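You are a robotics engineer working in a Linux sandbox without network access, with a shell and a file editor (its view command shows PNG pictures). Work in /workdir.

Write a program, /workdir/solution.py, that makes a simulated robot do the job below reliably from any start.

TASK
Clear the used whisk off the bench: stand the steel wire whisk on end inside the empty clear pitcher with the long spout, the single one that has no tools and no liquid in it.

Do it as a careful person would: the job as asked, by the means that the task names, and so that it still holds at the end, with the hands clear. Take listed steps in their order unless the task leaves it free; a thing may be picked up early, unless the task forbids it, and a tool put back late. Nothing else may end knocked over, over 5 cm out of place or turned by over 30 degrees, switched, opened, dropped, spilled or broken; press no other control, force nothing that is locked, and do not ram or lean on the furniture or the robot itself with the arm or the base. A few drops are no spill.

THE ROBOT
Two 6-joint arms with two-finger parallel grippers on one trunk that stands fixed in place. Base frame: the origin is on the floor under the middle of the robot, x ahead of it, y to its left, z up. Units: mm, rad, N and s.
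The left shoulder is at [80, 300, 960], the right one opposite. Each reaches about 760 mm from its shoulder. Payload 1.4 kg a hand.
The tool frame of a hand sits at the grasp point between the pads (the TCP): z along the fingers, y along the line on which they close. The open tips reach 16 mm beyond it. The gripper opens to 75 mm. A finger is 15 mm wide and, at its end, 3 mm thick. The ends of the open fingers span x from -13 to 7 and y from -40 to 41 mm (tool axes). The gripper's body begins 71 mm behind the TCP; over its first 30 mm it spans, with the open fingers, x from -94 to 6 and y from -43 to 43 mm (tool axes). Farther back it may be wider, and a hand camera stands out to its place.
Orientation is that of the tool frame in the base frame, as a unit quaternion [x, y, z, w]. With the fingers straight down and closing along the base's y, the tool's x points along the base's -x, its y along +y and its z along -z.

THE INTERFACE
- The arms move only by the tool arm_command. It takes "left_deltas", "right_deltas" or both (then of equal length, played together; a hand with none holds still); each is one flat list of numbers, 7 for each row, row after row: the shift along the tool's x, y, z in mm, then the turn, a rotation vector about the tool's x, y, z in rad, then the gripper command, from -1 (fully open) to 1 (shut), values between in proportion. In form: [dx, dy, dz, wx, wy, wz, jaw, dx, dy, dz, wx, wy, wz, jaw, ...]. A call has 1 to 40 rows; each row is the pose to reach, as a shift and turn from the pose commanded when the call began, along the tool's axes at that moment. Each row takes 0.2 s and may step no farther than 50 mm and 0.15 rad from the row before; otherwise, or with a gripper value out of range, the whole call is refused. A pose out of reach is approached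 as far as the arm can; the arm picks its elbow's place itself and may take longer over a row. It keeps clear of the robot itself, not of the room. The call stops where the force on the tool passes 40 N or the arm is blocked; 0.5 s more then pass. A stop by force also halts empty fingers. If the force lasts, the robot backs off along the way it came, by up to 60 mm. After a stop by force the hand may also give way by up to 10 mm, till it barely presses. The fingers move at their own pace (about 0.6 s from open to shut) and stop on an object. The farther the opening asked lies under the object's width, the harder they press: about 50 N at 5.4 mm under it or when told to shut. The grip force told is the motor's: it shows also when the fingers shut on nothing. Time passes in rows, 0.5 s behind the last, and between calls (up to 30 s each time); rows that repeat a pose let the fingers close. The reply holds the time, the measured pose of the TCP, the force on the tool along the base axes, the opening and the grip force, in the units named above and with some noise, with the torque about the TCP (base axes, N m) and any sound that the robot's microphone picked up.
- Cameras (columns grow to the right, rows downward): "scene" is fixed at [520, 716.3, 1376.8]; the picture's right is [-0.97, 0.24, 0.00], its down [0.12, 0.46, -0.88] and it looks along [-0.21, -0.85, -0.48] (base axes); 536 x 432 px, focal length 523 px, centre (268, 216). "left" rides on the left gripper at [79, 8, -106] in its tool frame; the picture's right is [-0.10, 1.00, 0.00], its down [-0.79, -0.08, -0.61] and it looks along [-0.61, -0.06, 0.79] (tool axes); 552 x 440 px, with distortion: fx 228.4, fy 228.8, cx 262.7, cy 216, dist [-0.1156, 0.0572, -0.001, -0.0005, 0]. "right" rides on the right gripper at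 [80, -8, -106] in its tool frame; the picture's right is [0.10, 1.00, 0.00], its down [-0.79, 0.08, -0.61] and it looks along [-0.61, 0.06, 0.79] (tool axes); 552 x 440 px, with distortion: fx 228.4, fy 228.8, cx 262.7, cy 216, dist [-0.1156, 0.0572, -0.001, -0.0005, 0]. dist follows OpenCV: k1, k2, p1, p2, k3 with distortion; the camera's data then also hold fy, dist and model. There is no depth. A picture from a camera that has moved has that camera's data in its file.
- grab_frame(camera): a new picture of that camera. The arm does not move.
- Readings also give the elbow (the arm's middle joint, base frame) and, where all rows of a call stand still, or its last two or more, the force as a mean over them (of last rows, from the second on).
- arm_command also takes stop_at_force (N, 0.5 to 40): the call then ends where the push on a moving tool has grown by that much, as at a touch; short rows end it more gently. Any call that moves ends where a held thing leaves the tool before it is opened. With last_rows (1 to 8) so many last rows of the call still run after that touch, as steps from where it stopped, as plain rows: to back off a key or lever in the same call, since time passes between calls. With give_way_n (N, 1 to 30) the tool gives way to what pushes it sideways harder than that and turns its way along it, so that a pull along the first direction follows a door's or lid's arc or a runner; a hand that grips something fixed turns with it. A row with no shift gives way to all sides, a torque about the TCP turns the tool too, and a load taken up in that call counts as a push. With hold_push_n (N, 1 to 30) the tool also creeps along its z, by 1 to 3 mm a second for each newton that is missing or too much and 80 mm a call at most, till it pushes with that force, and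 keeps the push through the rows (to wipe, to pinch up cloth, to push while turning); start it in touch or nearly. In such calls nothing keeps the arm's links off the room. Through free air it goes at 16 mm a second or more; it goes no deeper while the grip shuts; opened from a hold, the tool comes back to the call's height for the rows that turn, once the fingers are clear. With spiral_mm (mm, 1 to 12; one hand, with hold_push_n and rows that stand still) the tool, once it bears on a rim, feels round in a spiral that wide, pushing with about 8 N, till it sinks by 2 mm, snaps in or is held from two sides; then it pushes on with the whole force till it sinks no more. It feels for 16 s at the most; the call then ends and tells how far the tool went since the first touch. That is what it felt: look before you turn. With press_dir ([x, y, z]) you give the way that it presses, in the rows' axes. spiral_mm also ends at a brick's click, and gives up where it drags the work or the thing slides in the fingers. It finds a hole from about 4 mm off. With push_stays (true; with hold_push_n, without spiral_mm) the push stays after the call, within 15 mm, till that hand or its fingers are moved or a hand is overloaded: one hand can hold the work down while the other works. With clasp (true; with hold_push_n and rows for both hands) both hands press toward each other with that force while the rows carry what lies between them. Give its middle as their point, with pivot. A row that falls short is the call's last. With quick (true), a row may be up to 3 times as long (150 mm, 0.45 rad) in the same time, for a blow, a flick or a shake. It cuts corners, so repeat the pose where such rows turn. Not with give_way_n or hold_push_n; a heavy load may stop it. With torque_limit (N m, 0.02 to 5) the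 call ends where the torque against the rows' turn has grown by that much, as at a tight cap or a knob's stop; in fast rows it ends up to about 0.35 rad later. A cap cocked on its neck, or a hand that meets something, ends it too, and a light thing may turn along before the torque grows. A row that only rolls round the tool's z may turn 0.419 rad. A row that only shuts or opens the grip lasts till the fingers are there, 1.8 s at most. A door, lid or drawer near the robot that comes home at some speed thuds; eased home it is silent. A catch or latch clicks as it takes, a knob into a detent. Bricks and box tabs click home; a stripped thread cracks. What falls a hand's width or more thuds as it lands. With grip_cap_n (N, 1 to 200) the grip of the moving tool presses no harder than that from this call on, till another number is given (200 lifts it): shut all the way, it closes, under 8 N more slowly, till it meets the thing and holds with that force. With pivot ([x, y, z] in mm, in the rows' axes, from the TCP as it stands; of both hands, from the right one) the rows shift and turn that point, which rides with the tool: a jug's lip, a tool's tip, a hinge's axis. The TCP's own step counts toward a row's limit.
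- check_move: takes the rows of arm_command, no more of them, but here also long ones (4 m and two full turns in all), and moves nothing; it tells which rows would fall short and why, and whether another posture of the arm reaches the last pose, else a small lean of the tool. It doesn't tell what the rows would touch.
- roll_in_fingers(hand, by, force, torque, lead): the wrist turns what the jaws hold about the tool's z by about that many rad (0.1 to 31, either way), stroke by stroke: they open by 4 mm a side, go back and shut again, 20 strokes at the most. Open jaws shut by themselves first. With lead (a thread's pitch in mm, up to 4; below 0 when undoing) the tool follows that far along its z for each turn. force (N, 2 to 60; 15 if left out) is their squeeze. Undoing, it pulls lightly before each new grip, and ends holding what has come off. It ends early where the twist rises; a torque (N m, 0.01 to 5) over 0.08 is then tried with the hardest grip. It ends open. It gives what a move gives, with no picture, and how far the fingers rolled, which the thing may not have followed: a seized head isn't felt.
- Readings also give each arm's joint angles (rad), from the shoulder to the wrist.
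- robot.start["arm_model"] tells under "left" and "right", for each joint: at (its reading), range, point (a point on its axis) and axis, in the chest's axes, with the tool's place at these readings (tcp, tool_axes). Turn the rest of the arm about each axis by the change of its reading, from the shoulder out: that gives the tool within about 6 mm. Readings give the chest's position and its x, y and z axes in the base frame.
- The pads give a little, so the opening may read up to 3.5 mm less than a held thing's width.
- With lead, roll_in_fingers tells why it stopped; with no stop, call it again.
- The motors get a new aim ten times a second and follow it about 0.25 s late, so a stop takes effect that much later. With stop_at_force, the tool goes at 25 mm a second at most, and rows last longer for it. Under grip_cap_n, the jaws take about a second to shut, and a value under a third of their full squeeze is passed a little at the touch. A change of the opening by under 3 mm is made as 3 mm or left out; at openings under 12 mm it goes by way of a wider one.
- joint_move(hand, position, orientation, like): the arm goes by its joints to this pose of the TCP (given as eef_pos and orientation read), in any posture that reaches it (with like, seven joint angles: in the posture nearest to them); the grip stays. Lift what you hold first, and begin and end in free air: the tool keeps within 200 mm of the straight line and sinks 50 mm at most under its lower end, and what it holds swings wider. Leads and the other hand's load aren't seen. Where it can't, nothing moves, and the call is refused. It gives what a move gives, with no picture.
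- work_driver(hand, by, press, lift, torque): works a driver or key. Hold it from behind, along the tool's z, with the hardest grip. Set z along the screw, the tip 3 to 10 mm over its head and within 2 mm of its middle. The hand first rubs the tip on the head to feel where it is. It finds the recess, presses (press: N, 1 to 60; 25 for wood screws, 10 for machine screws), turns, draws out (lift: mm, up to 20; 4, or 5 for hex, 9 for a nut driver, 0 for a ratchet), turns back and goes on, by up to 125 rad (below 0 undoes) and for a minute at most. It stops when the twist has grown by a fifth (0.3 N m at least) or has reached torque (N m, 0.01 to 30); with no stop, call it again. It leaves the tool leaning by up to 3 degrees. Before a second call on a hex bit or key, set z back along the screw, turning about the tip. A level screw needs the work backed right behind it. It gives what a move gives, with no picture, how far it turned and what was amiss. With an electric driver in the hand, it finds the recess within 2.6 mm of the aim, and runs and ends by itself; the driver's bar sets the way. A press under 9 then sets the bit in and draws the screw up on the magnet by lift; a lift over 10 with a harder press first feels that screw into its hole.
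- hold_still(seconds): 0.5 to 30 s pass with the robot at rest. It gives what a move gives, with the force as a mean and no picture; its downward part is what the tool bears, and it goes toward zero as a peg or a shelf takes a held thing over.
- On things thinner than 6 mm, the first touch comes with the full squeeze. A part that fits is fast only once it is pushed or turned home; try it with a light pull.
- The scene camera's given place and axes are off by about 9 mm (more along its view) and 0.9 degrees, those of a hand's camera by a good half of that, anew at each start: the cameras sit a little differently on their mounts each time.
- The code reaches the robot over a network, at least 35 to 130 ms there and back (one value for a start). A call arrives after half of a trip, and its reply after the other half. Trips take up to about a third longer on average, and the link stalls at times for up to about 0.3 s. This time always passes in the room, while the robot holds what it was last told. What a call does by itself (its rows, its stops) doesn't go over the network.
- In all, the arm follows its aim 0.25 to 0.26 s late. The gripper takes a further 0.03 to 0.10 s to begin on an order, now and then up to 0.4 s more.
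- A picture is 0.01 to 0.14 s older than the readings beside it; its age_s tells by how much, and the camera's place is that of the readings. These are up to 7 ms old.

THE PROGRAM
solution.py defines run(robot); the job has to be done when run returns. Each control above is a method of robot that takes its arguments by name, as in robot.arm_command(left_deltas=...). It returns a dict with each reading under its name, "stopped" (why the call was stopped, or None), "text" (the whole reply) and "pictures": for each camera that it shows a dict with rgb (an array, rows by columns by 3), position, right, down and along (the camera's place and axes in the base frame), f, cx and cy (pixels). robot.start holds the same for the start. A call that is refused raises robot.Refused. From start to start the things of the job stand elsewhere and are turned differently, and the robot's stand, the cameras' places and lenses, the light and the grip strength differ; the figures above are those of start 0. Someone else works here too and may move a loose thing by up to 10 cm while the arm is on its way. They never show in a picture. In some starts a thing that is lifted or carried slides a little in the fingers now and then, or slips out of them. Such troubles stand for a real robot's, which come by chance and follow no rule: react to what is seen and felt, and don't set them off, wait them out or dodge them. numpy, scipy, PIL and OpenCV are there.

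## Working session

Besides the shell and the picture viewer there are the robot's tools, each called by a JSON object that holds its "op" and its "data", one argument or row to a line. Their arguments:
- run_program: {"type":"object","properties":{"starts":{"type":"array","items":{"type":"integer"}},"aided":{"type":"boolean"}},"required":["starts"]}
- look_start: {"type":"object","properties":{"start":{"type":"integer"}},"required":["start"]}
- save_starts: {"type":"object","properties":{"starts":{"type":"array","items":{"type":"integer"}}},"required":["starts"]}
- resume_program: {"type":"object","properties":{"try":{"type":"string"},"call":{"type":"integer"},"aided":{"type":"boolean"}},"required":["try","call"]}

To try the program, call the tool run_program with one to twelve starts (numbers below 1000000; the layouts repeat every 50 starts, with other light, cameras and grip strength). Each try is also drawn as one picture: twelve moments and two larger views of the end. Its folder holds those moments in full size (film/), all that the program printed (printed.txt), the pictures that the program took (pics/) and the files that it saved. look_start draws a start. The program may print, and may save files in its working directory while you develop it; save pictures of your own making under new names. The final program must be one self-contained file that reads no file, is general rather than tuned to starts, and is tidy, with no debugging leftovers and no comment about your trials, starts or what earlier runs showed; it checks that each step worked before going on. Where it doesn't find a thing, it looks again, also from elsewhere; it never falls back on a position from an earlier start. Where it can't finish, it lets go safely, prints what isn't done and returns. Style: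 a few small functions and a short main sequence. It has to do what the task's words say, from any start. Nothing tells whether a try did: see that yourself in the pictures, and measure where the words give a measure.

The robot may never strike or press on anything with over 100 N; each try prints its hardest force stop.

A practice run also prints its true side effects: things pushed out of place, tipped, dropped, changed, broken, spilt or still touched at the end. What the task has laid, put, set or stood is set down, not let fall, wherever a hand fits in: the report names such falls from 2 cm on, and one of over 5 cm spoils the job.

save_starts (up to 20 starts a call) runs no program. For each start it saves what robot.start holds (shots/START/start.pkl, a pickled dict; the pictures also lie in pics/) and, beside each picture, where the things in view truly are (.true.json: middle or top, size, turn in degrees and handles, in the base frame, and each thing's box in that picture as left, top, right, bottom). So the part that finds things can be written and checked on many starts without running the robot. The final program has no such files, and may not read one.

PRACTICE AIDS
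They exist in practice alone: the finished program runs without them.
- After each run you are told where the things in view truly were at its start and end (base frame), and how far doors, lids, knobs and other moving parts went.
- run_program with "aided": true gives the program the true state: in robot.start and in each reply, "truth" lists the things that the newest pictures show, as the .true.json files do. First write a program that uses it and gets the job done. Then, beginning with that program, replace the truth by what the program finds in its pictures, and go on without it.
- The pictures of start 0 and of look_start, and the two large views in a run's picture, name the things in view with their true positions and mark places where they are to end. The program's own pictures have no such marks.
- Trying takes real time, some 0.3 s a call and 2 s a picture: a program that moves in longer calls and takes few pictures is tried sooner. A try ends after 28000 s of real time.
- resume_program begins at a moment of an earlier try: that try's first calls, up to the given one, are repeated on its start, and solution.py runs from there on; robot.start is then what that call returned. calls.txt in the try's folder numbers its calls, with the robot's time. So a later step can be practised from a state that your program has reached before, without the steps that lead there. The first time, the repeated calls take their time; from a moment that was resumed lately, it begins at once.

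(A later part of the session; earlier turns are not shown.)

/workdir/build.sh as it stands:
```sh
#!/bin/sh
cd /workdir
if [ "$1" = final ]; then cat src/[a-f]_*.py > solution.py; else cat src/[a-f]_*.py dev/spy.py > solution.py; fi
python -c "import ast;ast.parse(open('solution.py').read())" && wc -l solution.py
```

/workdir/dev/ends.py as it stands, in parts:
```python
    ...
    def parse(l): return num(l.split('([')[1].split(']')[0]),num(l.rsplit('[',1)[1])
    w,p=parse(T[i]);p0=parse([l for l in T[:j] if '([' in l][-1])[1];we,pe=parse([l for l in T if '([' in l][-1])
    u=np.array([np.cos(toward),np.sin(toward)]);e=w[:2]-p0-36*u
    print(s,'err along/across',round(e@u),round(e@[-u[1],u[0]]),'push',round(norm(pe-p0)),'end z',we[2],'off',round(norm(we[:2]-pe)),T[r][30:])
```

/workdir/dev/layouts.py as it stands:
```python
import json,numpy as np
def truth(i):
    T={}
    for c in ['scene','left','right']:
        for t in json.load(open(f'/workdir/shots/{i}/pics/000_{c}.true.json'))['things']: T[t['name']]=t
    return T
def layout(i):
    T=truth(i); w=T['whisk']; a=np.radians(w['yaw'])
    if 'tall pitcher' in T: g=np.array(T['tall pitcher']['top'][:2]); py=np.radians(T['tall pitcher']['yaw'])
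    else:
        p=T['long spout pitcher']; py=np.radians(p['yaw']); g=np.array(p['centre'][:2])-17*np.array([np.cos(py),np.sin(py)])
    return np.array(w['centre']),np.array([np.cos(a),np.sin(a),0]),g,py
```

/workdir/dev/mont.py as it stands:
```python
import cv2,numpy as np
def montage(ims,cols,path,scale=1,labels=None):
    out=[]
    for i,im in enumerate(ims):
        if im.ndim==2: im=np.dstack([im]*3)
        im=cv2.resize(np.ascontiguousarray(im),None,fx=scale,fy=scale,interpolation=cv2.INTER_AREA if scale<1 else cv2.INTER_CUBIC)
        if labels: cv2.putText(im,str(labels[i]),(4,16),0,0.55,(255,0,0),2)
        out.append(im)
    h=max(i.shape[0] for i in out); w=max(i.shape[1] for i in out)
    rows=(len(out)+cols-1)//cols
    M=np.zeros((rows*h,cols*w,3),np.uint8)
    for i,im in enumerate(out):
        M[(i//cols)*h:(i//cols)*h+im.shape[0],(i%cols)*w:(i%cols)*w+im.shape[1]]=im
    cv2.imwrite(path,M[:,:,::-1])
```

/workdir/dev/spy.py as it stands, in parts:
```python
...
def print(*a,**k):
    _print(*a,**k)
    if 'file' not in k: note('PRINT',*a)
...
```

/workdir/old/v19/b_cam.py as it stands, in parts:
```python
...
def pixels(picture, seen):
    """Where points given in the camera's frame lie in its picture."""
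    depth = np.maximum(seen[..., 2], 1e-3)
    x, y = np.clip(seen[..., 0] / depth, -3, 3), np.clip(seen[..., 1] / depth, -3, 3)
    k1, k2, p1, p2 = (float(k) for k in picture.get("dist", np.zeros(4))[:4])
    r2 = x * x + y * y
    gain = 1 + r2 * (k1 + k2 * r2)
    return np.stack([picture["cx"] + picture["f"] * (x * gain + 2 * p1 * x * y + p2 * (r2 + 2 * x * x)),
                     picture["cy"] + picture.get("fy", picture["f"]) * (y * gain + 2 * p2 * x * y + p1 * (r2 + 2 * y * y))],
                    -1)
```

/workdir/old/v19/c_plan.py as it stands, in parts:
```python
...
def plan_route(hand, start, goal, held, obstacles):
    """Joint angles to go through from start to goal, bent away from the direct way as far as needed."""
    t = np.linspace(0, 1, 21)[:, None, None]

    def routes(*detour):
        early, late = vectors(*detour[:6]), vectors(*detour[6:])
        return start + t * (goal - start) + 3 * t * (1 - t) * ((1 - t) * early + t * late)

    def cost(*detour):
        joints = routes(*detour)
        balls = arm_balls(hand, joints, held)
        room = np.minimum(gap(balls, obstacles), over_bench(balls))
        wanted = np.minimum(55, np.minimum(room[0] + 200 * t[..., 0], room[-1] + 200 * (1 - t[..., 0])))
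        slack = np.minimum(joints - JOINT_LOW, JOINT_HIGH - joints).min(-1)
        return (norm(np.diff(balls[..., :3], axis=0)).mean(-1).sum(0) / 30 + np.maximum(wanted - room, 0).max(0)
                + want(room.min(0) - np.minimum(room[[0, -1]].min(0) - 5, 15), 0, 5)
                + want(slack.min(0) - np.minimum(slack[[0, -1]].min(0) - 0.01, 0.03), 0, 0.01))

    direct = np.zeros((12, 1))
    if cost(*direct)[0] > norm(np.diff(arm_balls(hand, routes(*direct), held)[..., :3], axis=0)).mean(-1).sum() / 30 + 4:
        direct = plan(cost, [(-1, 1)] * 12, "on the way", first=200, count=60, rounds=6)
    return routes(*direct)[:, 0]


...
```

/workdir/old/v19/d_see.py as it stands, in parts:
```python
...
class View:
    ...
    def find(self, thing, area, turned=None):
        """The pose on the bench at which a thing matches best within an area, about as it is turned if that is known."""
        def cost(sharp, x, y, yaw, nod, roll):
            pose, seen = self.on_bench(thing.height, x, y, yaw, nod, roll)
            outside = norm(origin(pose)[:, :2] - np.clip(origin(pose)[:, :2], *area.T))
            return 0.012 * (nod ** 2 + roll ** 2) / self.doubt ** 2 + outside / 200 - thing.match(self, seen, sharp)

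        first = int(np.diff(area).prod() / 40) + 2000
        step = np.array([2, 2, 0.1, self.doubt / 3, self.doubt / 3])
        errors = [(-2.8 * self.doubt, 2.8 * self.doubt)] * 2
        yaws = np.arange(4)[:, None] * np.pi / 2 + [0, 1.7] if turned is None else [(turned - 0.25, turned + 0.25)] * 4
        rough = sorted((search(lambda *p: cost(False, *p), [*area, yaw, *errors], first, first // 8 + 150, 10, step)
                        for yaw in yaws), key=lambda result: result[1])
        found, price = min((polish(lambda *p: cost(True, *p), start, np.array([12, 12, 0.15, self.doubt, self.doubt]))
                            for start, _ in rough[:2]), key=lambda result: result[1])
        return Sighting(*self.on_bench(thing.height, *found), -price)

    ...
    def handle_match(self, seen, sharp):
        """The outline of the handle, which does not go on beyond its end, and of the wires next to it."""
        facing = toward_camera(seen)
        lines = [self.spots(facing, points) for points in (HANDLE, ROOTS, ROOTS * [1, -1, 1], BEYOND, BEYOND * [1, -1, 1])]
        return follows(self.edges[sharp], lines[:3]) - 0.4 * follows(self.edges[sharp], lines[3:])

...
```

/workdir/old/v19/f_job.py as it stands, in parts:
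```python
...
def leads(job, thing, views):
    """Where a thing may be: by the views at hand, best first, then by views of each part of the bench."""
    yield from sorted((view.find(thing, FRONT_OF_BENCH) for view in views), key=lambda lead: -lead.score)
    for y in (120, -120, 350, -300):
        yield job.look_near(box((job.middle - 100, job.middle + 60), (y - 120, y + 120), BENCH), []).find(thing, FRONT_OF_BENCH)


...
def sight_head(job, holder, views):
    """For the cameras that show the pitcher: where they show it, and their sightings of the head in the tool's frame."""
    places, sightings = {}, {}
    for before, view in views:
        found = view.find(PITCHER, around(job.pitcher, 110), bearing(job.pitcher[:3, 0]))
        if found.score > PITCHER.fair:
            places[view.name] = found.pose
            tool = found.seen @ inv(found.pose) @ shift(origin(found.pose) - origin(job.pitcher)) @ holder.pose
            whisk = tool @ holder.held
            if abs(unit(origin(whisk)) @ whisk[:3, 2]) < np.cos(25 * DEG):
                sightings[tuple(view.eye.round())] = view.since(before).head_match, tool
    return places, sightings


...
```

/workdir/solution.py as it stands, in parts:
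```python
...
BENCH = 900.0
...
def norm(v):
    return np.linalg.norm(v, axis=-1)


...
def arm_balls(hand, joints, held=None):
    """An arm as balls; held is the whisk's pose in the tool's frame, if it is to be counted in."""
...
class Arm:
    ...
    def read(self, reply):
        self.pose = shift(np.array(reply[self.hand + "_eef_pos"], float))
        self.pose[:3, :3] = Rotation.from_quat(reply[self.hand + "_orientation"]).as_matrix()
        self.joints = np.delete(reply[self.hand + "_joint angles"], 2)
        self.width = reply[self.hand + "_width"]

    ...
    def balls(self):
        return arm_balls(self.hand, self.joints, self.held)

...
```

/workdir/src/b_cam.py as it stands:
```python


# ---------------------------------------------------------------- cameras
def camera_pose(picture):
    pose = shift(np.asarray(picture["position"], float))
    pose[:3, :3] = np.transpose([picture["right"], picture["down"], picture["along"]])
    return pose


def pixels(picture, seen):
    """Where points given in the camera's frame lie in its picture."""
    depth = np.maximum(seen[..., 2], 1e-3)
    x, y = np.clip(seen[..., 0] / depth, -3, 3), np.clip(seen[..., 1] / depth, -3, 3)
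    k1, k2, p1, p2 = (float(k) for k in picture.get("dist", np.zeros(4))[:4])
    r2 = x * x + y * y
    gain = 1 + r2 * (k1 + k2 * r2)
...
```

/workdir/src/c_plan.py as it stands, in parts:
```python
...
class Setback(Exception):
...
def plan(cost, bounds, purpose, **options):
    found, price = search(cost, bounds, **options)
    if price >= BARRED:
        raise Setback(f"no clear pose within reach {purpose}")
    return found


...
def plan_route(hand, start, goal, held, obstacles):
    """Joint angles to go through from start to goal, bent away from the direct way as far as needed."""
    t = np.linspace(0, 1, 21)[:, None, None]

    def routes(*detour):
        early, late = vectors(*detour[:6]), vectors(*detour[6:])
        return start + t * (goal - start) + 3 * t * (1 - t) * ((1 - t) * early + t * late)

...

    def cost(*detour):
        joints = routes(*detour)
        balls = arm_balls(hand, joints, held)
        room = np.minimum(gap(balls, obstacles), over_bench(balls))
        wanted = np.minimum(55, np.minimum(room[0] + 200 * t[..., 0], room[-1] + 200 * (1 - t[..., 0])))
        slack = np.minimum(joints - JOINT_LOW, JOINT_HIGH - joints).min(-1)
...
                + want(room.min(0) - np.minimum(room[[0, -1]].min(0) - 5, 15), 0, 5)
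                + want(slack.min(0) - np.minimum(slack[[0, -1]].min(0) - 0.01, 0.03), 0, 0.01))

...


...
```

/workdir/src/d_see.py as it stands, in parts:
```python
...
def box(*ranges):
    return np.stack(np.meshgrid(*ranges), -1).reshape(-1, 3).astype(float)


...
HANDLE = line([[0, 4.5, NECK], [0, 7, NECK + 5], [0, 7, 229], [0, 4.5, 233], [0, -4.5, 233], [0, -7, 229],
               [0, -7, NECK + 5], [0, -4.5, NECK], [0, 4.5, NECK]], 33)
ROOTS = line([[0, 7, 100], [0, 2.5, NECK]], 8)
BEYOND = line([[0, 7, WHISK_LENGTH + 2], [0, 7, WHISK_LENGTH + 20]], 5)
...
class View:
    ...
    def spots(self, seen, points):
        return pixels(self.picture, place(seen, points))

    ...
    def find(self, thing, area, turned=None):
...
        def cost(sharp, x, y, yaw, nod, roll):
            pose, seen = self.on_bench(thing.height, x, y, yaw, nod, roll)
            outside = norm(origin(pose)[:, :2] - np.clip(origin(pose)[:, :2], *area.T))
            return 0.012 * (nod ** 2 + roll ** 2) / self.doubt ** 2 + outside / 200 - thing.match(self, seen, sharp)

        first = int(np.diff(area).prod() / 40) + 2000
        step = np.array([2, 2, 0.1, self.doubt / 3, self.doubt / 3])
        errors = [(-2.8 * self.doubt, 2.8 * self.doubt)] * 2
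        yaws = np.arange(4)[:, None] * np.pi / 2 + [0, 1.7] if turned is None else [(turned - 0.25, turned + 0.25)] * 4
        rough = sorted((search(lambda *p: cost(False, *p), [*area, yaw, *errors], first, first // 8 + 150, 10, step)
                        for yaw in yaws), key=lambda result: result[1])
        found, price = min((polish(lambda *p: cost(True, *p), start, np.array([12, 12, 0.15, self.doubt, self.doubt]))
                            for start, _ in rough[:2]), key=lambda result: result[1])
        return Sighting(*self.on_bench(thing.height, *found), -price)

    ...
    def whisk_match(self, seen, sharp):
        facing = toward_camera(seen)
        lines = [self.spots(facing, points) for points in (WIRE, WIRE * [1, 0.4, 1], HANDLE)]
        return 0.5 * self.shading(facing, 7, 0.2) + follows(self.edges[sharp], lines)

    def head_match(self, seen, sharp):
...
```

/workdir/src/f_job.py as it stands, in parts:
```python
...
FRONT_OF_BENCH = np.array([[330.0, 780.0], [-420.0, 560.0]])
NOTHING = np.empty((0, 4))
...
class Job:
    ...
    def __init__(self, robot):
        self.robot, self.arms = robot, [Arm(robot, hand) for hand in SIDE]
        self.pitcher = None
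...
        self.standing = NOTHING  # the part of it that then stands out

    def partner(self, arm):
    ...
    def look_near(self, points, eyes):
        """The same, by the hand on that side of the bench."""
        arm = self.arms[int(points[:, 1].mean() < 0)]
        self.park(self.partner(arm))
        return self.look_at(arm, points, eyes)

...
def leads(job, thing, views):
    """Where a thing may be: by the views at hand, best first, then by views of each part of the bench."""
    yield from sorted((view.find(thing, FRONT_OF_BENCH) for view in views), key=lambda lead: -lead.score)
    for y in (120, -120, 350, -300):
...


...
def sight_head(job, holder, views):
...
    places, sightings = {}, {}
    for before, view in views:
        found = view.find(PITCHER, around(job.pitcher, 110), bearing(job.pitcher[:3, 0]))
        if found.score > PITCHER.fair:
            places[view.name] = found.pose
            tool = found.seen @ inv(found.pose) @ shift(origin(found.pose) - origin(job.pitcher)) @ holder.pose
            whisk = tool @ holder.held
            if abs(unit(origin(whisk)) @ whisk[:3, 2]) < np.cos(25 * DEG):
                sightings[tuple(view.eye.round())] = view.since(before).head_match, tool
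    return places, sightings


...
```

```bash
cd /workdir && mkdir -p old/v19 && cp src/*.py old/v19/ && python - <<'EOF'
def sub(path, old, new):
    s = open(path).read()
    assert s.count(old) == 1, (path, old, s.count(old))
    open(path, "w").write(s.replace(old, new))

sub("src/b_cam.py",
'''    return np.stack([picture["cx"] + picture["f"] * (x * gain + 2 * p1 * x * y + p2 * (r2 + 2 * x * x)),
                     picture["cy"] + picture.get("fy", picture["f"]) * (y * gain + 2 * p2 * x * y + p1 * (r2 + 2 * y * y))],
                    -1)
''',
'''    right = x * gain + 2 * p1 * x * y + p2 * (r2 + 2 * x * x)
    down = y * gain + 2 * p2 * x * y + p1 * (r2 + 2 * y * y)
    return np.stack([picture["cx"] + picture["f"] * right, picture["cy"] + picture.get("fy", picture["f"]) * down], -1)
''')
sub("src/c_plan.py",
'''    direct = np.zeros((12, 1))
    if cost(*direct)[0] > norm(np.diff(arm_balls(hand, routes(*direct), held)[..., :3], axis=0)).mean(-1).sum() / 30 + 4:
        direct = plan(cost, [(-1, 1)] * 12, "on the way", first=200, count=60, rounds=6)
    return routes(*direct)[:, 0]
''',
'''    detour = np.zeros((12, 1))
    if cost(*detour)[0] > length(arm_balls(hand, routes(*detour), held))[0] + 4:
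        detour = plan(cost, [(-1, 1)] * 12, "on the way", first=200, count=60, rounds=6)
    return routes(*detour)[:, 0]
''')
sub("src/c_plan.py",
'''    def cost(*detour):
        joints = routes(*detour)
''',
'''    def length(balls):
        return norm(np.diff(balls[..., :3], axis=0)).mean(-1).sum(0) / 30

    def cost(*detour):
        joints = routes(*detour)
''')
sub("src/c_plan.py",
'''        return (norm(np.diff(balls[..., :3], axis=0)).mean(-1).sum(0) / 30 + np.maximum(wanted - room, 0).max(0)
''',
'''        return (length(balls) + np.maximum(wanted - room, 0).max(0)
''')
sub("src/d_see.py",
'''        """The pose on the bench at which a thing matches best within an area, about as it is turned if that is known."""
''',
'''        """The pose on the bench at which a thing matches best within an area, and near its turn if that is known."""
''')
sub("src/d_see.py",
'''        lines = [self.spots(facing, points) for points in (HANDLE, ROOTS, ROOTS * [1, -1, 1], BEYOND, BEYOND * [1, -1, 1])]
''',
'''        lines = [self.spots(facing, points)
                 for points in (HANDLE, ROOTS, ROOTS * [1, -1, 1], BEYOND, BEYOND * [1, -1, 1])]
''')
sub("src/f_job.py",
'''        yield job.look_near(box((job.middle - 100, job.middle + 60), (y - 120, y + 120), BENCH), []).find(thing, FRONT_OF_BENCH)
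''',
'''        part = box((job.middle - 100, job.middle + 60), (y - 120, y + 120), BENCH)
        yield job.look_near(part, []).find(thing, FRONT_OF_BENCH)
''')
sub("src/f_job.py",
'''    """For the cameras that show the pitcher: where they show it, and their sightings of the head in the tool's frame."""
''',
'''    """For the cameras that show the pitcher: where they show it, and their sightings of the whisk's head."""
''')
sub("src/f_job.py",
'''        self.middle = 540.0   # the x of a free strip of the bench, between its edge and the things at its back
        self.before = None    # the fixed camera's view of the empty pitcher
        self.delivered = False  # whether the whisk may be in the pitcher
        self.standing = NOTHING  # the part of it that then stands out
''',
'''        self.middle = 540.0      # the x of a free strip of the bench, between its edge and the things at its back
        self.before = None       # the fixed camera's view of the empty pitcher
        self.delivered = False   # whether the whisk may be in the pitcher
        self.standing = NOTHING  # the part of it that then stands out
''')
EOF
./build.sh final; awk 'length>120{print FILENAME": "FNR": "length}' solution.py
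python - <<'EOF'
import ast, re
src = open('/workdir/solution.py').read()
tree = ast.parse(src)
names = set()
for node in ast.walk(tree):
    if isinstance(node, (ast.FunctionDef, ast.ClassDef)):
        names.add(node.name)
for node in tree.body:
    if isinstance(node, ast.Assign):
        for t in node.targets:
            for n in ast.walk(t):
                if isinstance(n, ast.Name): names.add(n.id)
    if isinstance(node, (ast.Import, ast.ImportFrom)):
        for a in node.names: names.add(a.asname or a.name)
for n in sorted(names):
    if len(re.findall(r'\b'+n+r'\b', src)) < 2: print('unused', n)
# unused locals / parameters
for f in ast.walk(tree):
    if isinstance(f, ast.FunctionDef):
        st = {n.id for n in ast.walk(f) if isinstance(n, ast.Name) and isinstance(n.ctx, ast.Store)} | {a.arg for a in f.args.args}
        ld = {n.id for n in ast.walk(f) if isinstance(n, ast.Name) and isinstance(n.ctx, ast.Load)}
        u = st - ld - {'_', 'self'}
        if u: print(f.name, u)
EOF
grep -n -i -E "truth|open\(|debug|trial|start [0-9]|pickle|savez|imwrite" solution.py
```

```text
1038 solution.py
```

{"op": "run_program", "data": {
  "starts": [300,301,302,303,304,305,306,307,308,309,310,311]
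}}

```text
start 300: the program ran to its end; ended at 137 s after 101 calls; force stops 0; side effects: none; picture: runs/021_start300/film.png
truly, at the start (base frame, mm): whisk middle [501.0, 196.0, 912.0], turned -75.0 degrees; tall pitcher top [493.0, -110.0, 904.0], turned 100.0 degrees; colour cup middle [650.0, -510.0, 939.0], turned -90.0 degrees; long spout pitcher middle [490.0, -93.0, 974.0], turned 100.0 degrees
truly, at the end (base frame, mm): whisk middle [495.0, -157.0, 1015.0], turned -96.0 degrees; tall pitcher top [493.0, -110.0, 904.0], turned 100.0 degrees; long spout pitcher middle [490.0, -93.0, 974.0], turned 100.0 degrees
truly, parts that move: scoop release wire turns from 0 (shut) to 2 (open) degrees: -0 at the start, -0 to -0 on the way, -0 at the end; blender button slides from 0 (shut) to 2 (open) mm: -0 at the start, -0 to -0 on the way, -0 at the end
The whisk stands in the pitcher.

start 301: the program ran to its end; ended at 127 s after 87 calls; force stops 0; side effects: none; picture: runs/021_start301/film.png
truly, at the start (base frame, mm): whisk middle [603.0, 113.0, 912.0], turned -169.0 degrees; tall pitcher top [617.0, -296.0, 904.0], turned 16.0 degrees; long spout pitcher middle [633.0, -291.0, 974.0], turned 16.0 degrees; batter jug middle [615.0, 670.0, 980.0], turned -70.0 degrees
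truly, at the end (base frame, mm): whisk middle [570.0, -289.0, 1015.0], turned 165.0 degrees; tall pitcher top [617.0, -296.0, 904.0], turned 16.0 degrees; long spout pitcher middle [634.0, -291.0, 974.0], turned 16.0 degrees
The whisk stands in the pitcher.

start 302: the program ran to its end; ended at 131 s after 89 calls; force stops 0; side effects: none; picture: runs/021_start302/film.png
truly, at the start (base frame, mm): whisk middle [474.0, 155.0, 912.0], turned 154.0 degrees; tall pitcher top [522.0, -95.0, 904.0], turned 41.0 degrees; colour cup middle [650.0, -560.0, 939.0], turned -90.0 degrees
truly, at the end (base frame, mm): whisk middle [476.0, -109.0, 1014.0], turned -169.0 degrees; tall pitcher top [523.0, -95.0, 904.0], turned 41.0 degrees; long spout pitcher middle [535.0, -84.0, 974.0], turned 41.0 degrees
truly, parts that move: blender button slides from 0 (shut) to 2 (open) mm: -0 at the start, -0 to -0 on the way, -0 at the end; scoop release wire turns from 0 (shut) to 2 (open) degrees: -0 at the start, -0 to -0 on the way, -0 at the end
The whisk stands in the pitcher.

start 303: the program ran to its end; ended at 146 s after 104 calls; force stops 0; side effects: none; picture: runs/021_start303/film.png
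truly, at the start (base frame, mm): whisk middle [549.0, 247.0, 912.0], turned 45.0 degrees; tall pitcher top [560.0, -50.0, 904.0], turned 0.0 degrees; colour cup middle [650.0, -560.0, 939.0], turned -90.0 degrees; long spout pitcher middle [577.0, -50.0, 974.0], turned 0.0 degrees
truly, at the end (base frame, mm): whisk middle [515.0, -64.0, 1015.0], turned -165.0 degrees; tall pitcher top [560.0, -50.0, 904.0], turned 0.0 degrees; long spout pitcher middle [577.0, -50.0, 974.0], turned 0.0 degrees
truly, parts that move: blender button slides from 0 (shut) to 2 (open) mm: -0 at the start, -0 to -0 on the way, -0 at the end; thermometer button slides from 0 (shut) to 2 (open) mm: -0 at the start, -0 to -0 on the way, -0 at the end; scoop release wire turns from 0 (shut) to 2 (open) degrees: -0 at the start, -0 to -0 on the way, -0 at the end
The whisk stands in the pitcher.

start 304: the program ran to its end; ended at 229 s after 169 calls; force stops 0; side effects: none; picture: runs/021_start304/film.png
truly, at the start (base frame, mm): whisk middle [580.0, 166.0, 912.0], turned -15.0 degrees; tall pitcher top [560.0, -100.0, 904.0], turned 0.0 degrees
truly, at the end (base frame, mm): whisk middle [515.0, -114.0, 1014.0], turned -158.0 degrees; tall pitcher top [560.0, -100.0, 904.0], turned 0.0 degrees; long spout pitcher middle [577.0, -100.0, 974.0], turned 0.0 degrees
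truly, parts that move: blender button slides from 0 (shut) to 2 (open) mm: -0 at the start, -0 to -0 on the way, -0 at the end; scoop release wire turns from 0 (shut) to 2 (open) degrees: -0 at the start, -0 to -0 on the way, -0 at the end
Setback: the whisk left the left hand
Setback: the whisk left the left hand
The whisk stands in the pitcher.

start 305: the program ran to its end; ended at 132 s after 91 calls; force stops 0; side effects: none; picture: runs/021_start305/film.png
truly, at the start (base frame, mm): whisk middle [475.0, 115.0, 912.0], turned 52.0 degrees; tall pitcher top [560.0, -250.0, 904.0], turned 0.0 degrees; batter jug middle [465.0, 620.0, 980.0], turned -70.0 degrees; long spout pitcher middle [577.0, -250.0, 974.0], turned 0.0 degrees; infrared thermometer middle [710.0, 390.0, 916.0], turned -78.0 degrees
truly, at the end (base frame, mm): whisk middle [514.0, -253.0, 1014.0], turned -174.0 degrees; tall pitcher top [560.0, -250.0, 904.0], turned 0.0 degrees; long spout pitcher middle [577.0, -250.0, 974.0], turned 0.0 degrees; batter jug middle [465.0, 620.0, 980.0], turned -70.0 degrees
truly, parts that move: blender button slides from 0 (shut) to 2 (open) mm: -0 at the start, -0 to -0 on the way, -0 at the end
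The whisk stands in the pitcher.

start 306: the program ran to its end; ended at 671 s after 387 calls; force stops 0; side effects: none; picture: runs/021_start306/film.png
truly, at the start (base frame, mm): whisk middle [587.0, 281.0, 912.0], turned 100.0 degrees; tall pitcher top [672.0, -254.0, 904.0], turned -173.0 degrees; long spout pitcher middle [655.0, -256.0, 974.0], turned -173.0 degrees; batter jug middle [615.0, 670.0, 980.0], turned -70.0 degrees
truly, at the end (base frame, mm): whisk middle [749.0, -29.0, 912.0], turned -163.0 degrees; tall pitcher top [672.0, -254.0, 904.0], turned -173.0 degrees; long spout pitcher middle [655.0, -256.0, 974.0], turned -173.0 degrees
truly, parts that move: thermometer button slides from 0 (shut) to 2 (open) mm: -0 at the start, -0 to -0 on the way, -0 at the end; blender button slides from 0 (shut) to 2 (open) mm: -0 at the start, -0 to -0 on the way, -0 at the end; scoop release wire turns from 0 (shut) to 2 (open) degrees: -0 at the start, -0 to -0 on the way, -0 at the end
Setback: the whisk is not seen over the pitcher's mouth
Setback: the whisk left the right hand
Setback: the left arm stopped: stopped in row 5 (left hand): the arm was blocked (hand on the other arm); the commanded pose is now the measured one
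Setback: no clear pose within reach to pick the whisk up
Setback: the whisk's handle is not under the hand
Setback: the whisk's handle is not under the hand
Setback: no clear pose within reach to pick the whisk up
Setback: the whisk's handle is not under the hand
Setback: no clear pose within reach to pick the whisk up
Setback: the whisk's handle is not under the hand
Setback: no clear pose within reach to pick the whisk up
Setback: the whisk's handle is not under the hand
Not done: the whisk is not seen standing in the pitcher.

start 307: the program ran to its end; ended at 121 s after 86 calls; force stops 0; side effects: none; picture: runs/021_start307/film.png
truly, at the start (base frame, mm): whisk middle [455.0, 177.0, 912.0], turned 166.0 degrees; tall pitcher top [560.0, 0.0, 904.0], turned 0.0 degrees; long spout pitcher middle [577.0, 0.0, 974.0], turned 0.0 degrees; colour cup middle [650.0, -510.0, 939.0], turned -90.0 degrees
truly, at the end (base frame, mm): whisk middle [523.0, -29.0, 1015.0], turned -143.0 degrees; tall pitcher top [560.0, 0.0, 904.0], turned 0.0 degrees; long spout pitcher middle [577.0, 0.0, 974.0], turned 0.0 degrees
truly, parts that move: blender button slides from 0 (shut) to 2 (open) mm: -0 at the start, -0 to -0 on the way, -0 at the end
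The whisk stands in the pitcher.

start 308: the program ran to its end; ended at 284 s after 207 calls; force stops 0; side effects: none; picture: runs/021_start308/film.png
truly, at the start (base frame, mm): whisk middle [558.0, 346.0, 912.0], turned -2.0 degrees; tall pitcher top [568.0, -59.0, 904.0], turned -99.0 degrees; colour cup middle [650.0, -460.0, 939.0], turned -90.0 degrees; black spatula middle [709.0, 197.0, 905.0], turned 11.0 degrees
truly, at the end (base frame, mm): whisk middle [586.0, -13.0, 1017.0], turned 79.0 degrees; tall pitcher top [568.0, -59.0, 904.0], turned -99.0 degrees; long spout pitcher middle [566.0, -76.0, 974.0], turned -99.0 degrees
truly, parts that move: scoop release wire turns from 0 (shut) to 2 (open) degrees: -0 at the start, -0 to -0 on the way, -0 at the end; blender button slides from 0 (shut) to 2 (open) mm: -0 at the start, -0 to -0 on the way, -0 at the end; thermometer button slides from 0 (shut) to 2 (open) mm: -0 at the start, -0 to -0 on the way, -0 at the end
Setback: the whisk left the left hand
Setback: the whisk left the left hand
Setback: the whisk left the left hand
The whisk stands in the pitcher.

start 309: the program ran to its end; ended at 140 s after 100 calls; force stops 0; side effects: none; picture: runs/021_start309/film.png
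truly, at the start (base frame, mm): whisk middle [462.0, 160.0, 912.0], turned -81.0 degrees; tall pitcher top [560.0, -50.0, 904.0], turned 0.0 degrees; colour cup middle [650.0, -560.0, 939.0], turned -90.0 degrees; long spout pitcher middle [577.0, -50.0, 974.0], turned 0.0 degrees
truly, at the end (base frame, mm): whisk middle [517.0, -71.0, 1015.0], turned -152.0 degrees; tall pitcher top [560.0, -50.0, 904.0], turned 0.0 degrees; long spout pitcher middle [577.0, -50.0, 974.0], turned 0.0 degrees
truly, parts that move: scoop release wire turns from 0 (shut) to 2 (open) degrees: -0 at the start, -0 to -0 on the way, -0 at the end
The whisk stands in the pitcher.

start 310: the program ran to its end; ended at 128 s after 89 calls; force stops 0; side effects: none; picture: runs/021_start310/film.png
truly, at the start (base frame, mm): whisk middle [431.0, 197.0, 912.0], turned 126.0 degrees; tall pitcher top [560.0, -50.0, 904.0], turned 0.0 degrees; colour cup middle [650.0, -560.0, 939.0], turned -90.0 degrees; long spout pitcher middle [577.0, -50.0, 974.0], turned 0.0 degrees
truly, at the end (base frame, mm): whisk middle [514.0, -67.0, 1016.0], turned -159.0 degrees; tall pitcher top [560.0, -50.0, 904.0], turned 0.0 degrees; long spout pitcher middle [577.0, -50.0, 974.0], turned 0.0 degrees
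truly, parts that move: scoop release wire turns from 0 (shut) to 2 (open) degrees: -0 at the start, -0 to -0 on the way, -0 at the end
The whisk stands in the pitcher.

start 311: the program ran to its end; ended at 117 s after 87 calls; force stops 0; side effects: none; picture: runs/021_start311/film.png
truly, at the start (base frame, mm): whisk middle [405.0, 204.0, 912.0], turned -82.0 degrees; tall pitcher top [558.0, -18.0, 904.0], turned 68.0 degrees; long spout pitcher middle [564.0, -2.0, 974.0], turned 68.0 degrees; colour cup middle [650.0, -460.0, 939.0], turned -90.0 degrees; black spatula middle [709.0, 197.0, 905.0], turned 11.0 degrees
truly, at the end (base frame, mm): whisk middle [541.0, -64.0, 1015.0], turned -119.0 degrees; tall pitcher top [558.0, -18.0, 904.0], turned 68.0 degrees; long spout pitcher middle [564.0, -2.0, 974.0], turned 68.0 degrees
The whisk stands in the pitcher.
```

View /workdir/runs/021_start306/film.png

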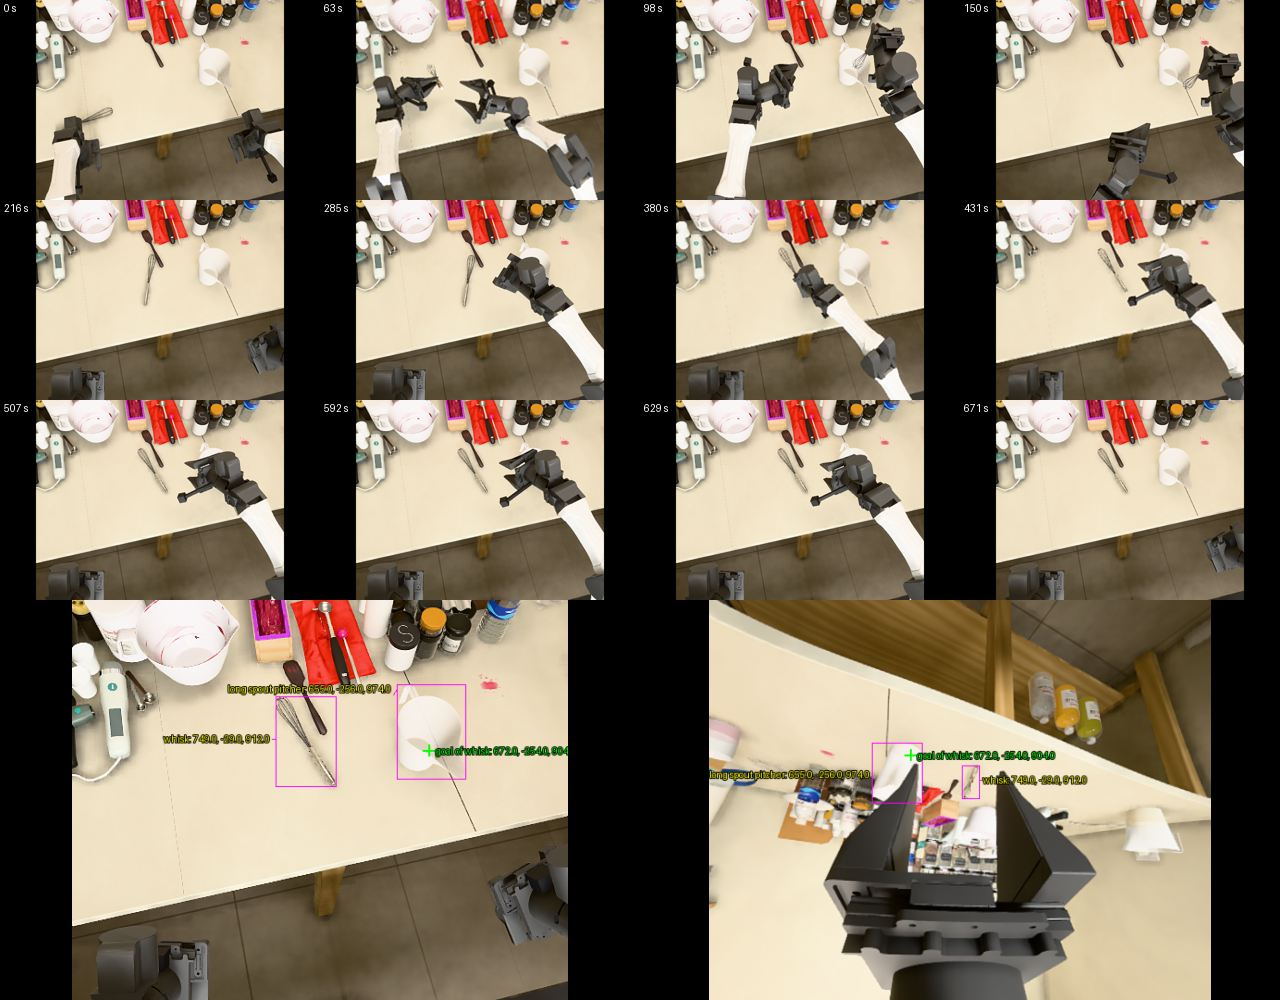

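```bash
cd /workdir && ls runs/021_start306 && ls runs/021_start306/pics | grep png | tr '\n' ' ' && echo && head -c 600 runs/021_start306/calls.txt && cat dev/pics.py dev/brief.sh dev/spy.py
```

```text
calls.txt
film
film.png
pics
printed.txt
solution.py
000_left.png 000_right.png 000_scene.png 006_scene.png 007_left.png 008_right.png 012_left.png 013_scene.png 015_left.png 019_left.png 046_scene.png 053_right.png 056_right.png 060_right.png 069_scene.png 075_left.png 076_scene.png 078_left.png 079_scene.png 082_scene.png 087_left.png 088_scene.png 091_left.png 092_scene.png 094_scene.png 099_left.png 100_scene.png 103_left.png 104_scene.png 106_scene.png 111_left.png 112_scene.png 115_left.png 116_scene.png 118_scene.png 123_left.png 124_scene.png 127_left.png 128_scene.png 130_scene.png 135_left.png 136_scene.png 139_left.png 140_scene.png 153_scene.png 154_left.png 155_right.png 158_right.png 159_scene.png 161_right.png 165_right.png 193_scene.png 194_left.png 195_right.png 198_left.png 203_right.png 204_scene.png 206_right.png 209_right.png 212_right.png 239_scene.png 244_left.png 248_left.png 251_left.png 282_scene.png 283_left.png 284_right.png 287_right.png 288_scene.png 290_scene.png 291_left.png 292_right.png 295_left.png 299_right.png 303_right.png 304_scene.png 307_left.png 309_scene.png 310_left.png 311_right.png 314_left.png 318_right.png 321_right.png 322_scene.png 325_left.png 327_scene.png 328_left.png 329_right.png 332_left.png 336_right.png 340_right.png 341_scene.png 343_scene.png 344_left.png 345_right.png 348_right.png 349_scene.png 352_left.png 354_scene.png 355_left.png 356_right.png 359_left.png 363_right.png 366_right.png 367_scene.png 369_scene.png 370_left.png 371_right.png 374_left.png 378_right.png 381_right.png 382_scene.png 385_left.png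 387_scene.png 388_left.png 389_right.png 392_left.png 396_right.png 399_right.png 400_scene.png 402_scene.png 403_left.png 404_right.png 407_left.png 411_right.png 414_right.png 415_scene.png 418_left.png 
1 1.8 s arm_command
2 3.6 s arm_command
3 5.2 s arm_command
4 6.8 s arm_command
5 6.9 s grab_frame
6 7.1 s grab_frame
7 7.2 s grab_frame
8 17.4 s arm_command
9 18.8 s arm_command
10 18.9 s grab_frame
11 19.7 s grab_frame
12 23.7 s arm_command
13 23.8 s grab_frame
14 25.2 s arm_command
15 26.0 s arm_command
16 26.1 s grab_frame
17 27.2 s arm_command
18 28.0 s arm_command
19 29.1 s arm_command
20 29.8 s arm_command
21 30.6 s arm_command
22 31.4 s arm_command
23 32.2 s arm_command
24 33.0 s arm_command
25 33.8 s arm_command
26 35.8 s arm_command
27 36.6 s arm_command
28 37.4 s arm_command
29 39.4# pics.py RUN ids cols scale   (id 'a-b': difference of a since b; 'ar': raw)
exec(open('/workdir/dev/lib.py').read())
ims=[];lab=[]
for spec in sys.argv[3:]:
    run,ids=spec.split(':');L=load(run)
    for i in ids.split(','):
        if '-' in i:
            a,b=map(int,i.split('-'));im,l=painted(L[a],view_of(L[a]).since(view_of(L[b])).rgb,['refit'])
        elif i[-1]=='r': im,l=L[int(i[:-1])]['pic']['rgb'],''
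        else: im,l=painted(L[int(i)])
        ims.append(im);lab.append(run.split('start')[-1]+' #'+i+l)
montage(ims,int(sys.argv[1]),'/workdir/view/a.png',float(sys.argv[2]),lab)
#!/bin/sh
grep -E "find|refit|PRINT|stopped|JOINT|move_out<pick_up|set_jaw<hand_over| lower_whisk|travel<watch_hover<line_up r" "$1"/trace.txt | sed -e 's/ [0-9.]*s$//' -e 's/; the commanded pose is now the measured one//' | cut -c1-175


import pickle, sys, time
np.set_printoptions(precision=2,suppress=True,linewidth=200)
TXT=open('texts.txt','w');LOG=[];TR=[];TRUE={};JOBS=[];SUM=[]
def callers():
    f=sys._getframe(2);out=[]
    while f:
        out.append(f.f_code.co_name);f=f.f_back
    skip={'play','follow','go','<listcomp>','<genexpr>','look','_call','attempt','run','<lambda>','look_at'}
    return [n for n in out[:out.index('run')] if n not in skip] or ['attempt']
def note(*a):
    if not TR: TR.append(open('trace.txt','w'))
    print(*a,file=TR[0],flush=True)
def update(r):
    for t in r.get('truth') or []:
        if t['name']=='whisk':
            TRUE['w']=t;TRUE['whisk']=shift([*t['centre'][:2],BENCH])@turn(Z,t['yaw']*DEG)
        if t['name']=='tall pitcher' and t['top'][0]<790: TRUE['pitcher']=shift([*t['top'][:2],BENCH])@turn(Z,t['yaw']*DEG)
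        if t['name']=='long spout pitcher' and t['centre'][0]<790: TRUE['pitcher']=shift([*t['centre'][:2],BENCH])@turn(Z,t['yaw']*DEG)@shift(-17*X)
def inhand(a):
    return (place(inv(a.pose@a.held),np.array([TRUE['w']['centre']]))[0]-116.5*Z).round() if a.held is not None and 'w' in TRUE else ''
class Spy:
    def __init__(s,robot): s.robot=robot;s.start=robot.start;s.Refused=robot.Refused;update(robot.start)
    def arm_command(s,**k):
        r=s.robot.arm_command(**k);update(r);h=list(k)[0].split('_')[0];a=[a for a in JOBS[0].arms if a.hand==h][0];a.read(r);w=TRUE.get('w')
        note('%.1f'%r['clock'],'<'.join(callers()),h[0],origin(a.pose).round(),'F',np.round(r[h+'_contact_force']),'w',a.width,r['stopped'] or '',w and (w['centre'],w['yaw']),inhand(a),origin(TRUE['pitcher'])[:2].round() if 'pitcher' in TRUE else '')
        TXT.write('%s %s\n'%(r['clock'],r['text'].replace('\n',' | ')));TXT.flush()
        return r
    def joint_move(s,**k):
        note('JOINT MOVE');SUM.append('JM');return s.robot.joint_move(**k)
    def grab_frame(s,camera):
        r=s.robot.grab_frame(camera=camera);update(r);A=JOBS[0].arms
        LOG.append(dict(cam=camera,tag='<'.join(callers()),pic=r['pictures'][camera],truth=r.get('truth'),true=dict(TRUE),pose={a.hand:a.pose for a in A},joints={a.hand:a.joints for a in A},held={a.hand:a.held for a in A},pitcher=JOBS[0].pitcher,fits=[]))
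        r['pictures'][camera]['id']=len(LOG)-1
        note('look #%d'%(len(LOG)-1),camera,LOG[-1]['tag'],np.round(r['pictures'][camera]['position']))
        return r
_find,_refit,_run,_init=View.find,refit,run,Job.__init__
def find(s,thing,area,turned=None):
    t0=time.process_time();f=_find(s,thing,area,turned);e=LOG[s.picture['id']];e['fits'].append((thing.name,f.seen,f.score,f.pose,area));T=e['true'].get(thing.name)
    d=inv(T)@f.pose if T is not None else f.pose
    note('  find #%d %s %s %.2f'%(s.picture['id'],s.name,thing.name,f.score),'err' if T is not None else 'at',origin(d)[:2].round(),round(np.degrees(np.arctan2(d[1,0],d[0,0]))),'%.1fs'%(time.process_time()-t0))
    return f
def refit(guess,along,sightings,slack,tilt):
    sightings=list(sightings);W,m=_refit(guess,along,sightings,slack,tilt);d=inv(guess)@W;ms=[]
    for f,T in sightings:
        ms.append(f(T@W[None],True)[0]);LOG[f.__self__.picture['id']]['fits'].append(('refit',T@W,ms[-1],T@guess,(f.__name__,guess,along,T,slack,tilt)))
    note('  refit',callers()[0],sightings[0][0].__name__,[f.__self__.picture['id'] for f,_ in sightings],'%.2f'%m,np.array(ms),'shift',(place(d,along*Z[None])[0]-along*Z).round(),'tilt',np.degrees(d[:2,2]).round())
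    return W,m
_search=search
def search(cost,bounds,*a,**k):
    r=_search(cost,bounds,*a,**k);c=sys._getframe(1).f_code.co_name
    if c=='plan': c=sys._getframe(2).f_code.co_name
    if c in('whisk_stands','plan_insert','plan_pass','plan_view','plan_lay','plan_pick'): note('  search',c,'%.2f'%r[1],r[0])
    return r
def init(s,robot): _init(s,robot);JOBS.append(s)
View.find,Job.__init__=find,init
_print=print
def print(*a,**k):
    _print(*a,**k)
    if 'file' not in k: note('PRINT',*a)
def run(robot):
    try: _run(Spy(robot))
    finally: pickle.dump(LOG,open('log.pkl','wb'))
```

```bash
cd /workdir && cat dev/lib.py && python - <<'EOF'
import cv2, numpy as np
d='/workdir/runs/021_start306/pics/'
ids=['060_right','076_scene','079_scene','078_left','091_left','092_scene','103_left','104_scene','115_left','127_left','139_left','140_scene']
ims=[]
for i in ids:
    im=cv2.imread(d+i+'.png');im=cv2.resize(im,(500,400));cv2.putText(im,i,(5,20),0,0.6,(0,0,255),2);ims.append(im)
cv2.imwrite('/workdir/view/a.png',np.vstack([np.hstack(ims[k:k+4]) for k in range(0,12,4)]))
EOF
```

```text
import sys,glob,pickle,time
sys.path.insert(0,'/workdir/dev')
for f in sorted(glob.glob('/workdir/src/[a-f]_*.py')): exec(compile(open(f).read(),f,'exec'))
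from layouts import layout,truth
from mont import montage
np.set_printoptions(precision=3,suppress=True,linewidth=170)
def true_poses(i):
    c,h,g,py=layout(i)
    return whisk_from(c,np.arctan2(h[1],h[0])),shift([*g,BENCH])@turn(Z,py)
def whisk_from(c,yaw):
    return shift([c[0],c[1],912.])@turn(Z,yaw+np.pi)@turn(Y,-np.pi/2-0.042)@shift(-116.5*Z)
def tr(truth,name): return next((t for t in truth or [] if t['name']==name),None)
def t_pitcher(truth):
    g=tr(truth,'tall pitcher')
    if g: return shift([*g['top'][:2],BENCH])@turn(Z,g['yaw']*DEG)
    g=tr(truth,'long spout pitcher')
    return g and shift([*g['centre'][:2],BENCH])@turn(Z,g['yaw']*DEG)@shift(-17*X)
def logs(pat,tags=None,cams=None):
    for d in sorted(glob.glob('/workdir/runs/'+pat)):
        try: L=pickle.load(open(d+'/log.pkl','rb'))
        except FileNotFoundError: continue
        for e in L:
            e['start']=int(d.split('start')[-1]);e['log']=L
            if (tags is None or e['tag'] in tags.split(',')) and (cams is None or e['cam'][0] in cams): yield e
def view_of(e): return View(e['pic'],None if e['cam']=='scene' else origin(e['pose'][e['cam']]))
def yaw_of(T): return np.degrees(np.arctan2(T[1,0],T[0,0]))
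def paint(im,spots,col=(255,0,0)):
    if np.abs(spots).max()<2e4: cv2.polylines(im,[np.round(spots*8).astype(np.int32)],False,col,1,cv2.LINE_AA,3)
def paint_pitcher(im,v,seen,col=(255,0,0)):
    for p in (RIM,FOOT,HOOK): paint(im,v.spots(seen,p),col)
def paint_whisk(im,v,seen,col=(255,0,0),k=1,off=0):
    eye=origin(np.linalg.inv(seen));f=seen@turn(Z,np.arctan2(eye[1],eye[0]))
    for p in (WIRE,HANDLE): paint(im,(v.spots(f,p)-off+0.5)*k-0.5,col)
def t_lying(truth):
    w=tr(truth,'whisk'); return w and shift([*w['centre'][:2],BENCH])@turn(Z,w['yaw']*DEG)
def pick(e,tag,cam): return [x for x in e['log'] if x['tag']==tag and x['cam']==cam][-1]
def load(run): return pickle.load(open(glob.glob('/workdir/runs/'+run)[0]+'/log.pkl','rb'))
def view_of(e): return View(e['cam'],e['pic'],None if e['cam']=='scene' else origin(e['pose'][e['cam']]))
def painted(e,rgb=None,only=None):
    v=View.__new__(View);v.picture=e['pic'];im=np.ascontiguousarray(e['pic']['rgb'] if rgb is None else rgb).astype(np.uint8).copy();lab=''
    for name,seen,m,g,*_ in e['fits']:
        if only and name not in only: continue
        lab+=' %s%.2f'%(name[0],m)
        if name=='pitcher': paint_pitcher(im,v,seen,(0,160,255))
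        elif name=='whisk': paint_whisk(im,v,seen@LYING)
        else: paint_whisk(im,v,seen)
    return im,lab
def entries(pat):
    for d in sorted(glob.glob('/workdir/runs/'+pat)):
        try: L=pickle.load(open(d+'/log.pkl','rb'))
        except FileNotFoundError: continue
        for i,e in enumerate(L):
            if 'fits' in e:
                e.update(start=int(d.split('start')[-1]),log=L,i=i);yield e
def near_truth(v,thing,T,k=3.5):
    yaw=np.arctan2(T[1,0],T[0,0])
    def cost(sharp,x,y,yaw,nod,roll):
        pose,seen=v.on_bench(thing.height,x,y,yaw,nod,roll)
        return 0.004*(nod**2+roll**2)/v.doubt**2-thing.match(v,seen,sharp)
    r,_=search(lambda *p:cost(False,*p),[*around(T,70),(yaw-.25,yaw+.25),(-k*v.doubt,k*v.doubt),(-k*v.doubt,k*v.doubt)],8000,1500,10,np.array([2,2,.1,v.doubt/3,v.doubt/3]))
    f,c=polish(lambda *p:cost(True,*p),r,np.array([12,12,.15,v.doubt,v.doubt]))
    pose,seen=v.on_bench(thing.height,*f)
    return pose,seen,thing.match(v,seen[None],True)[0],f
```

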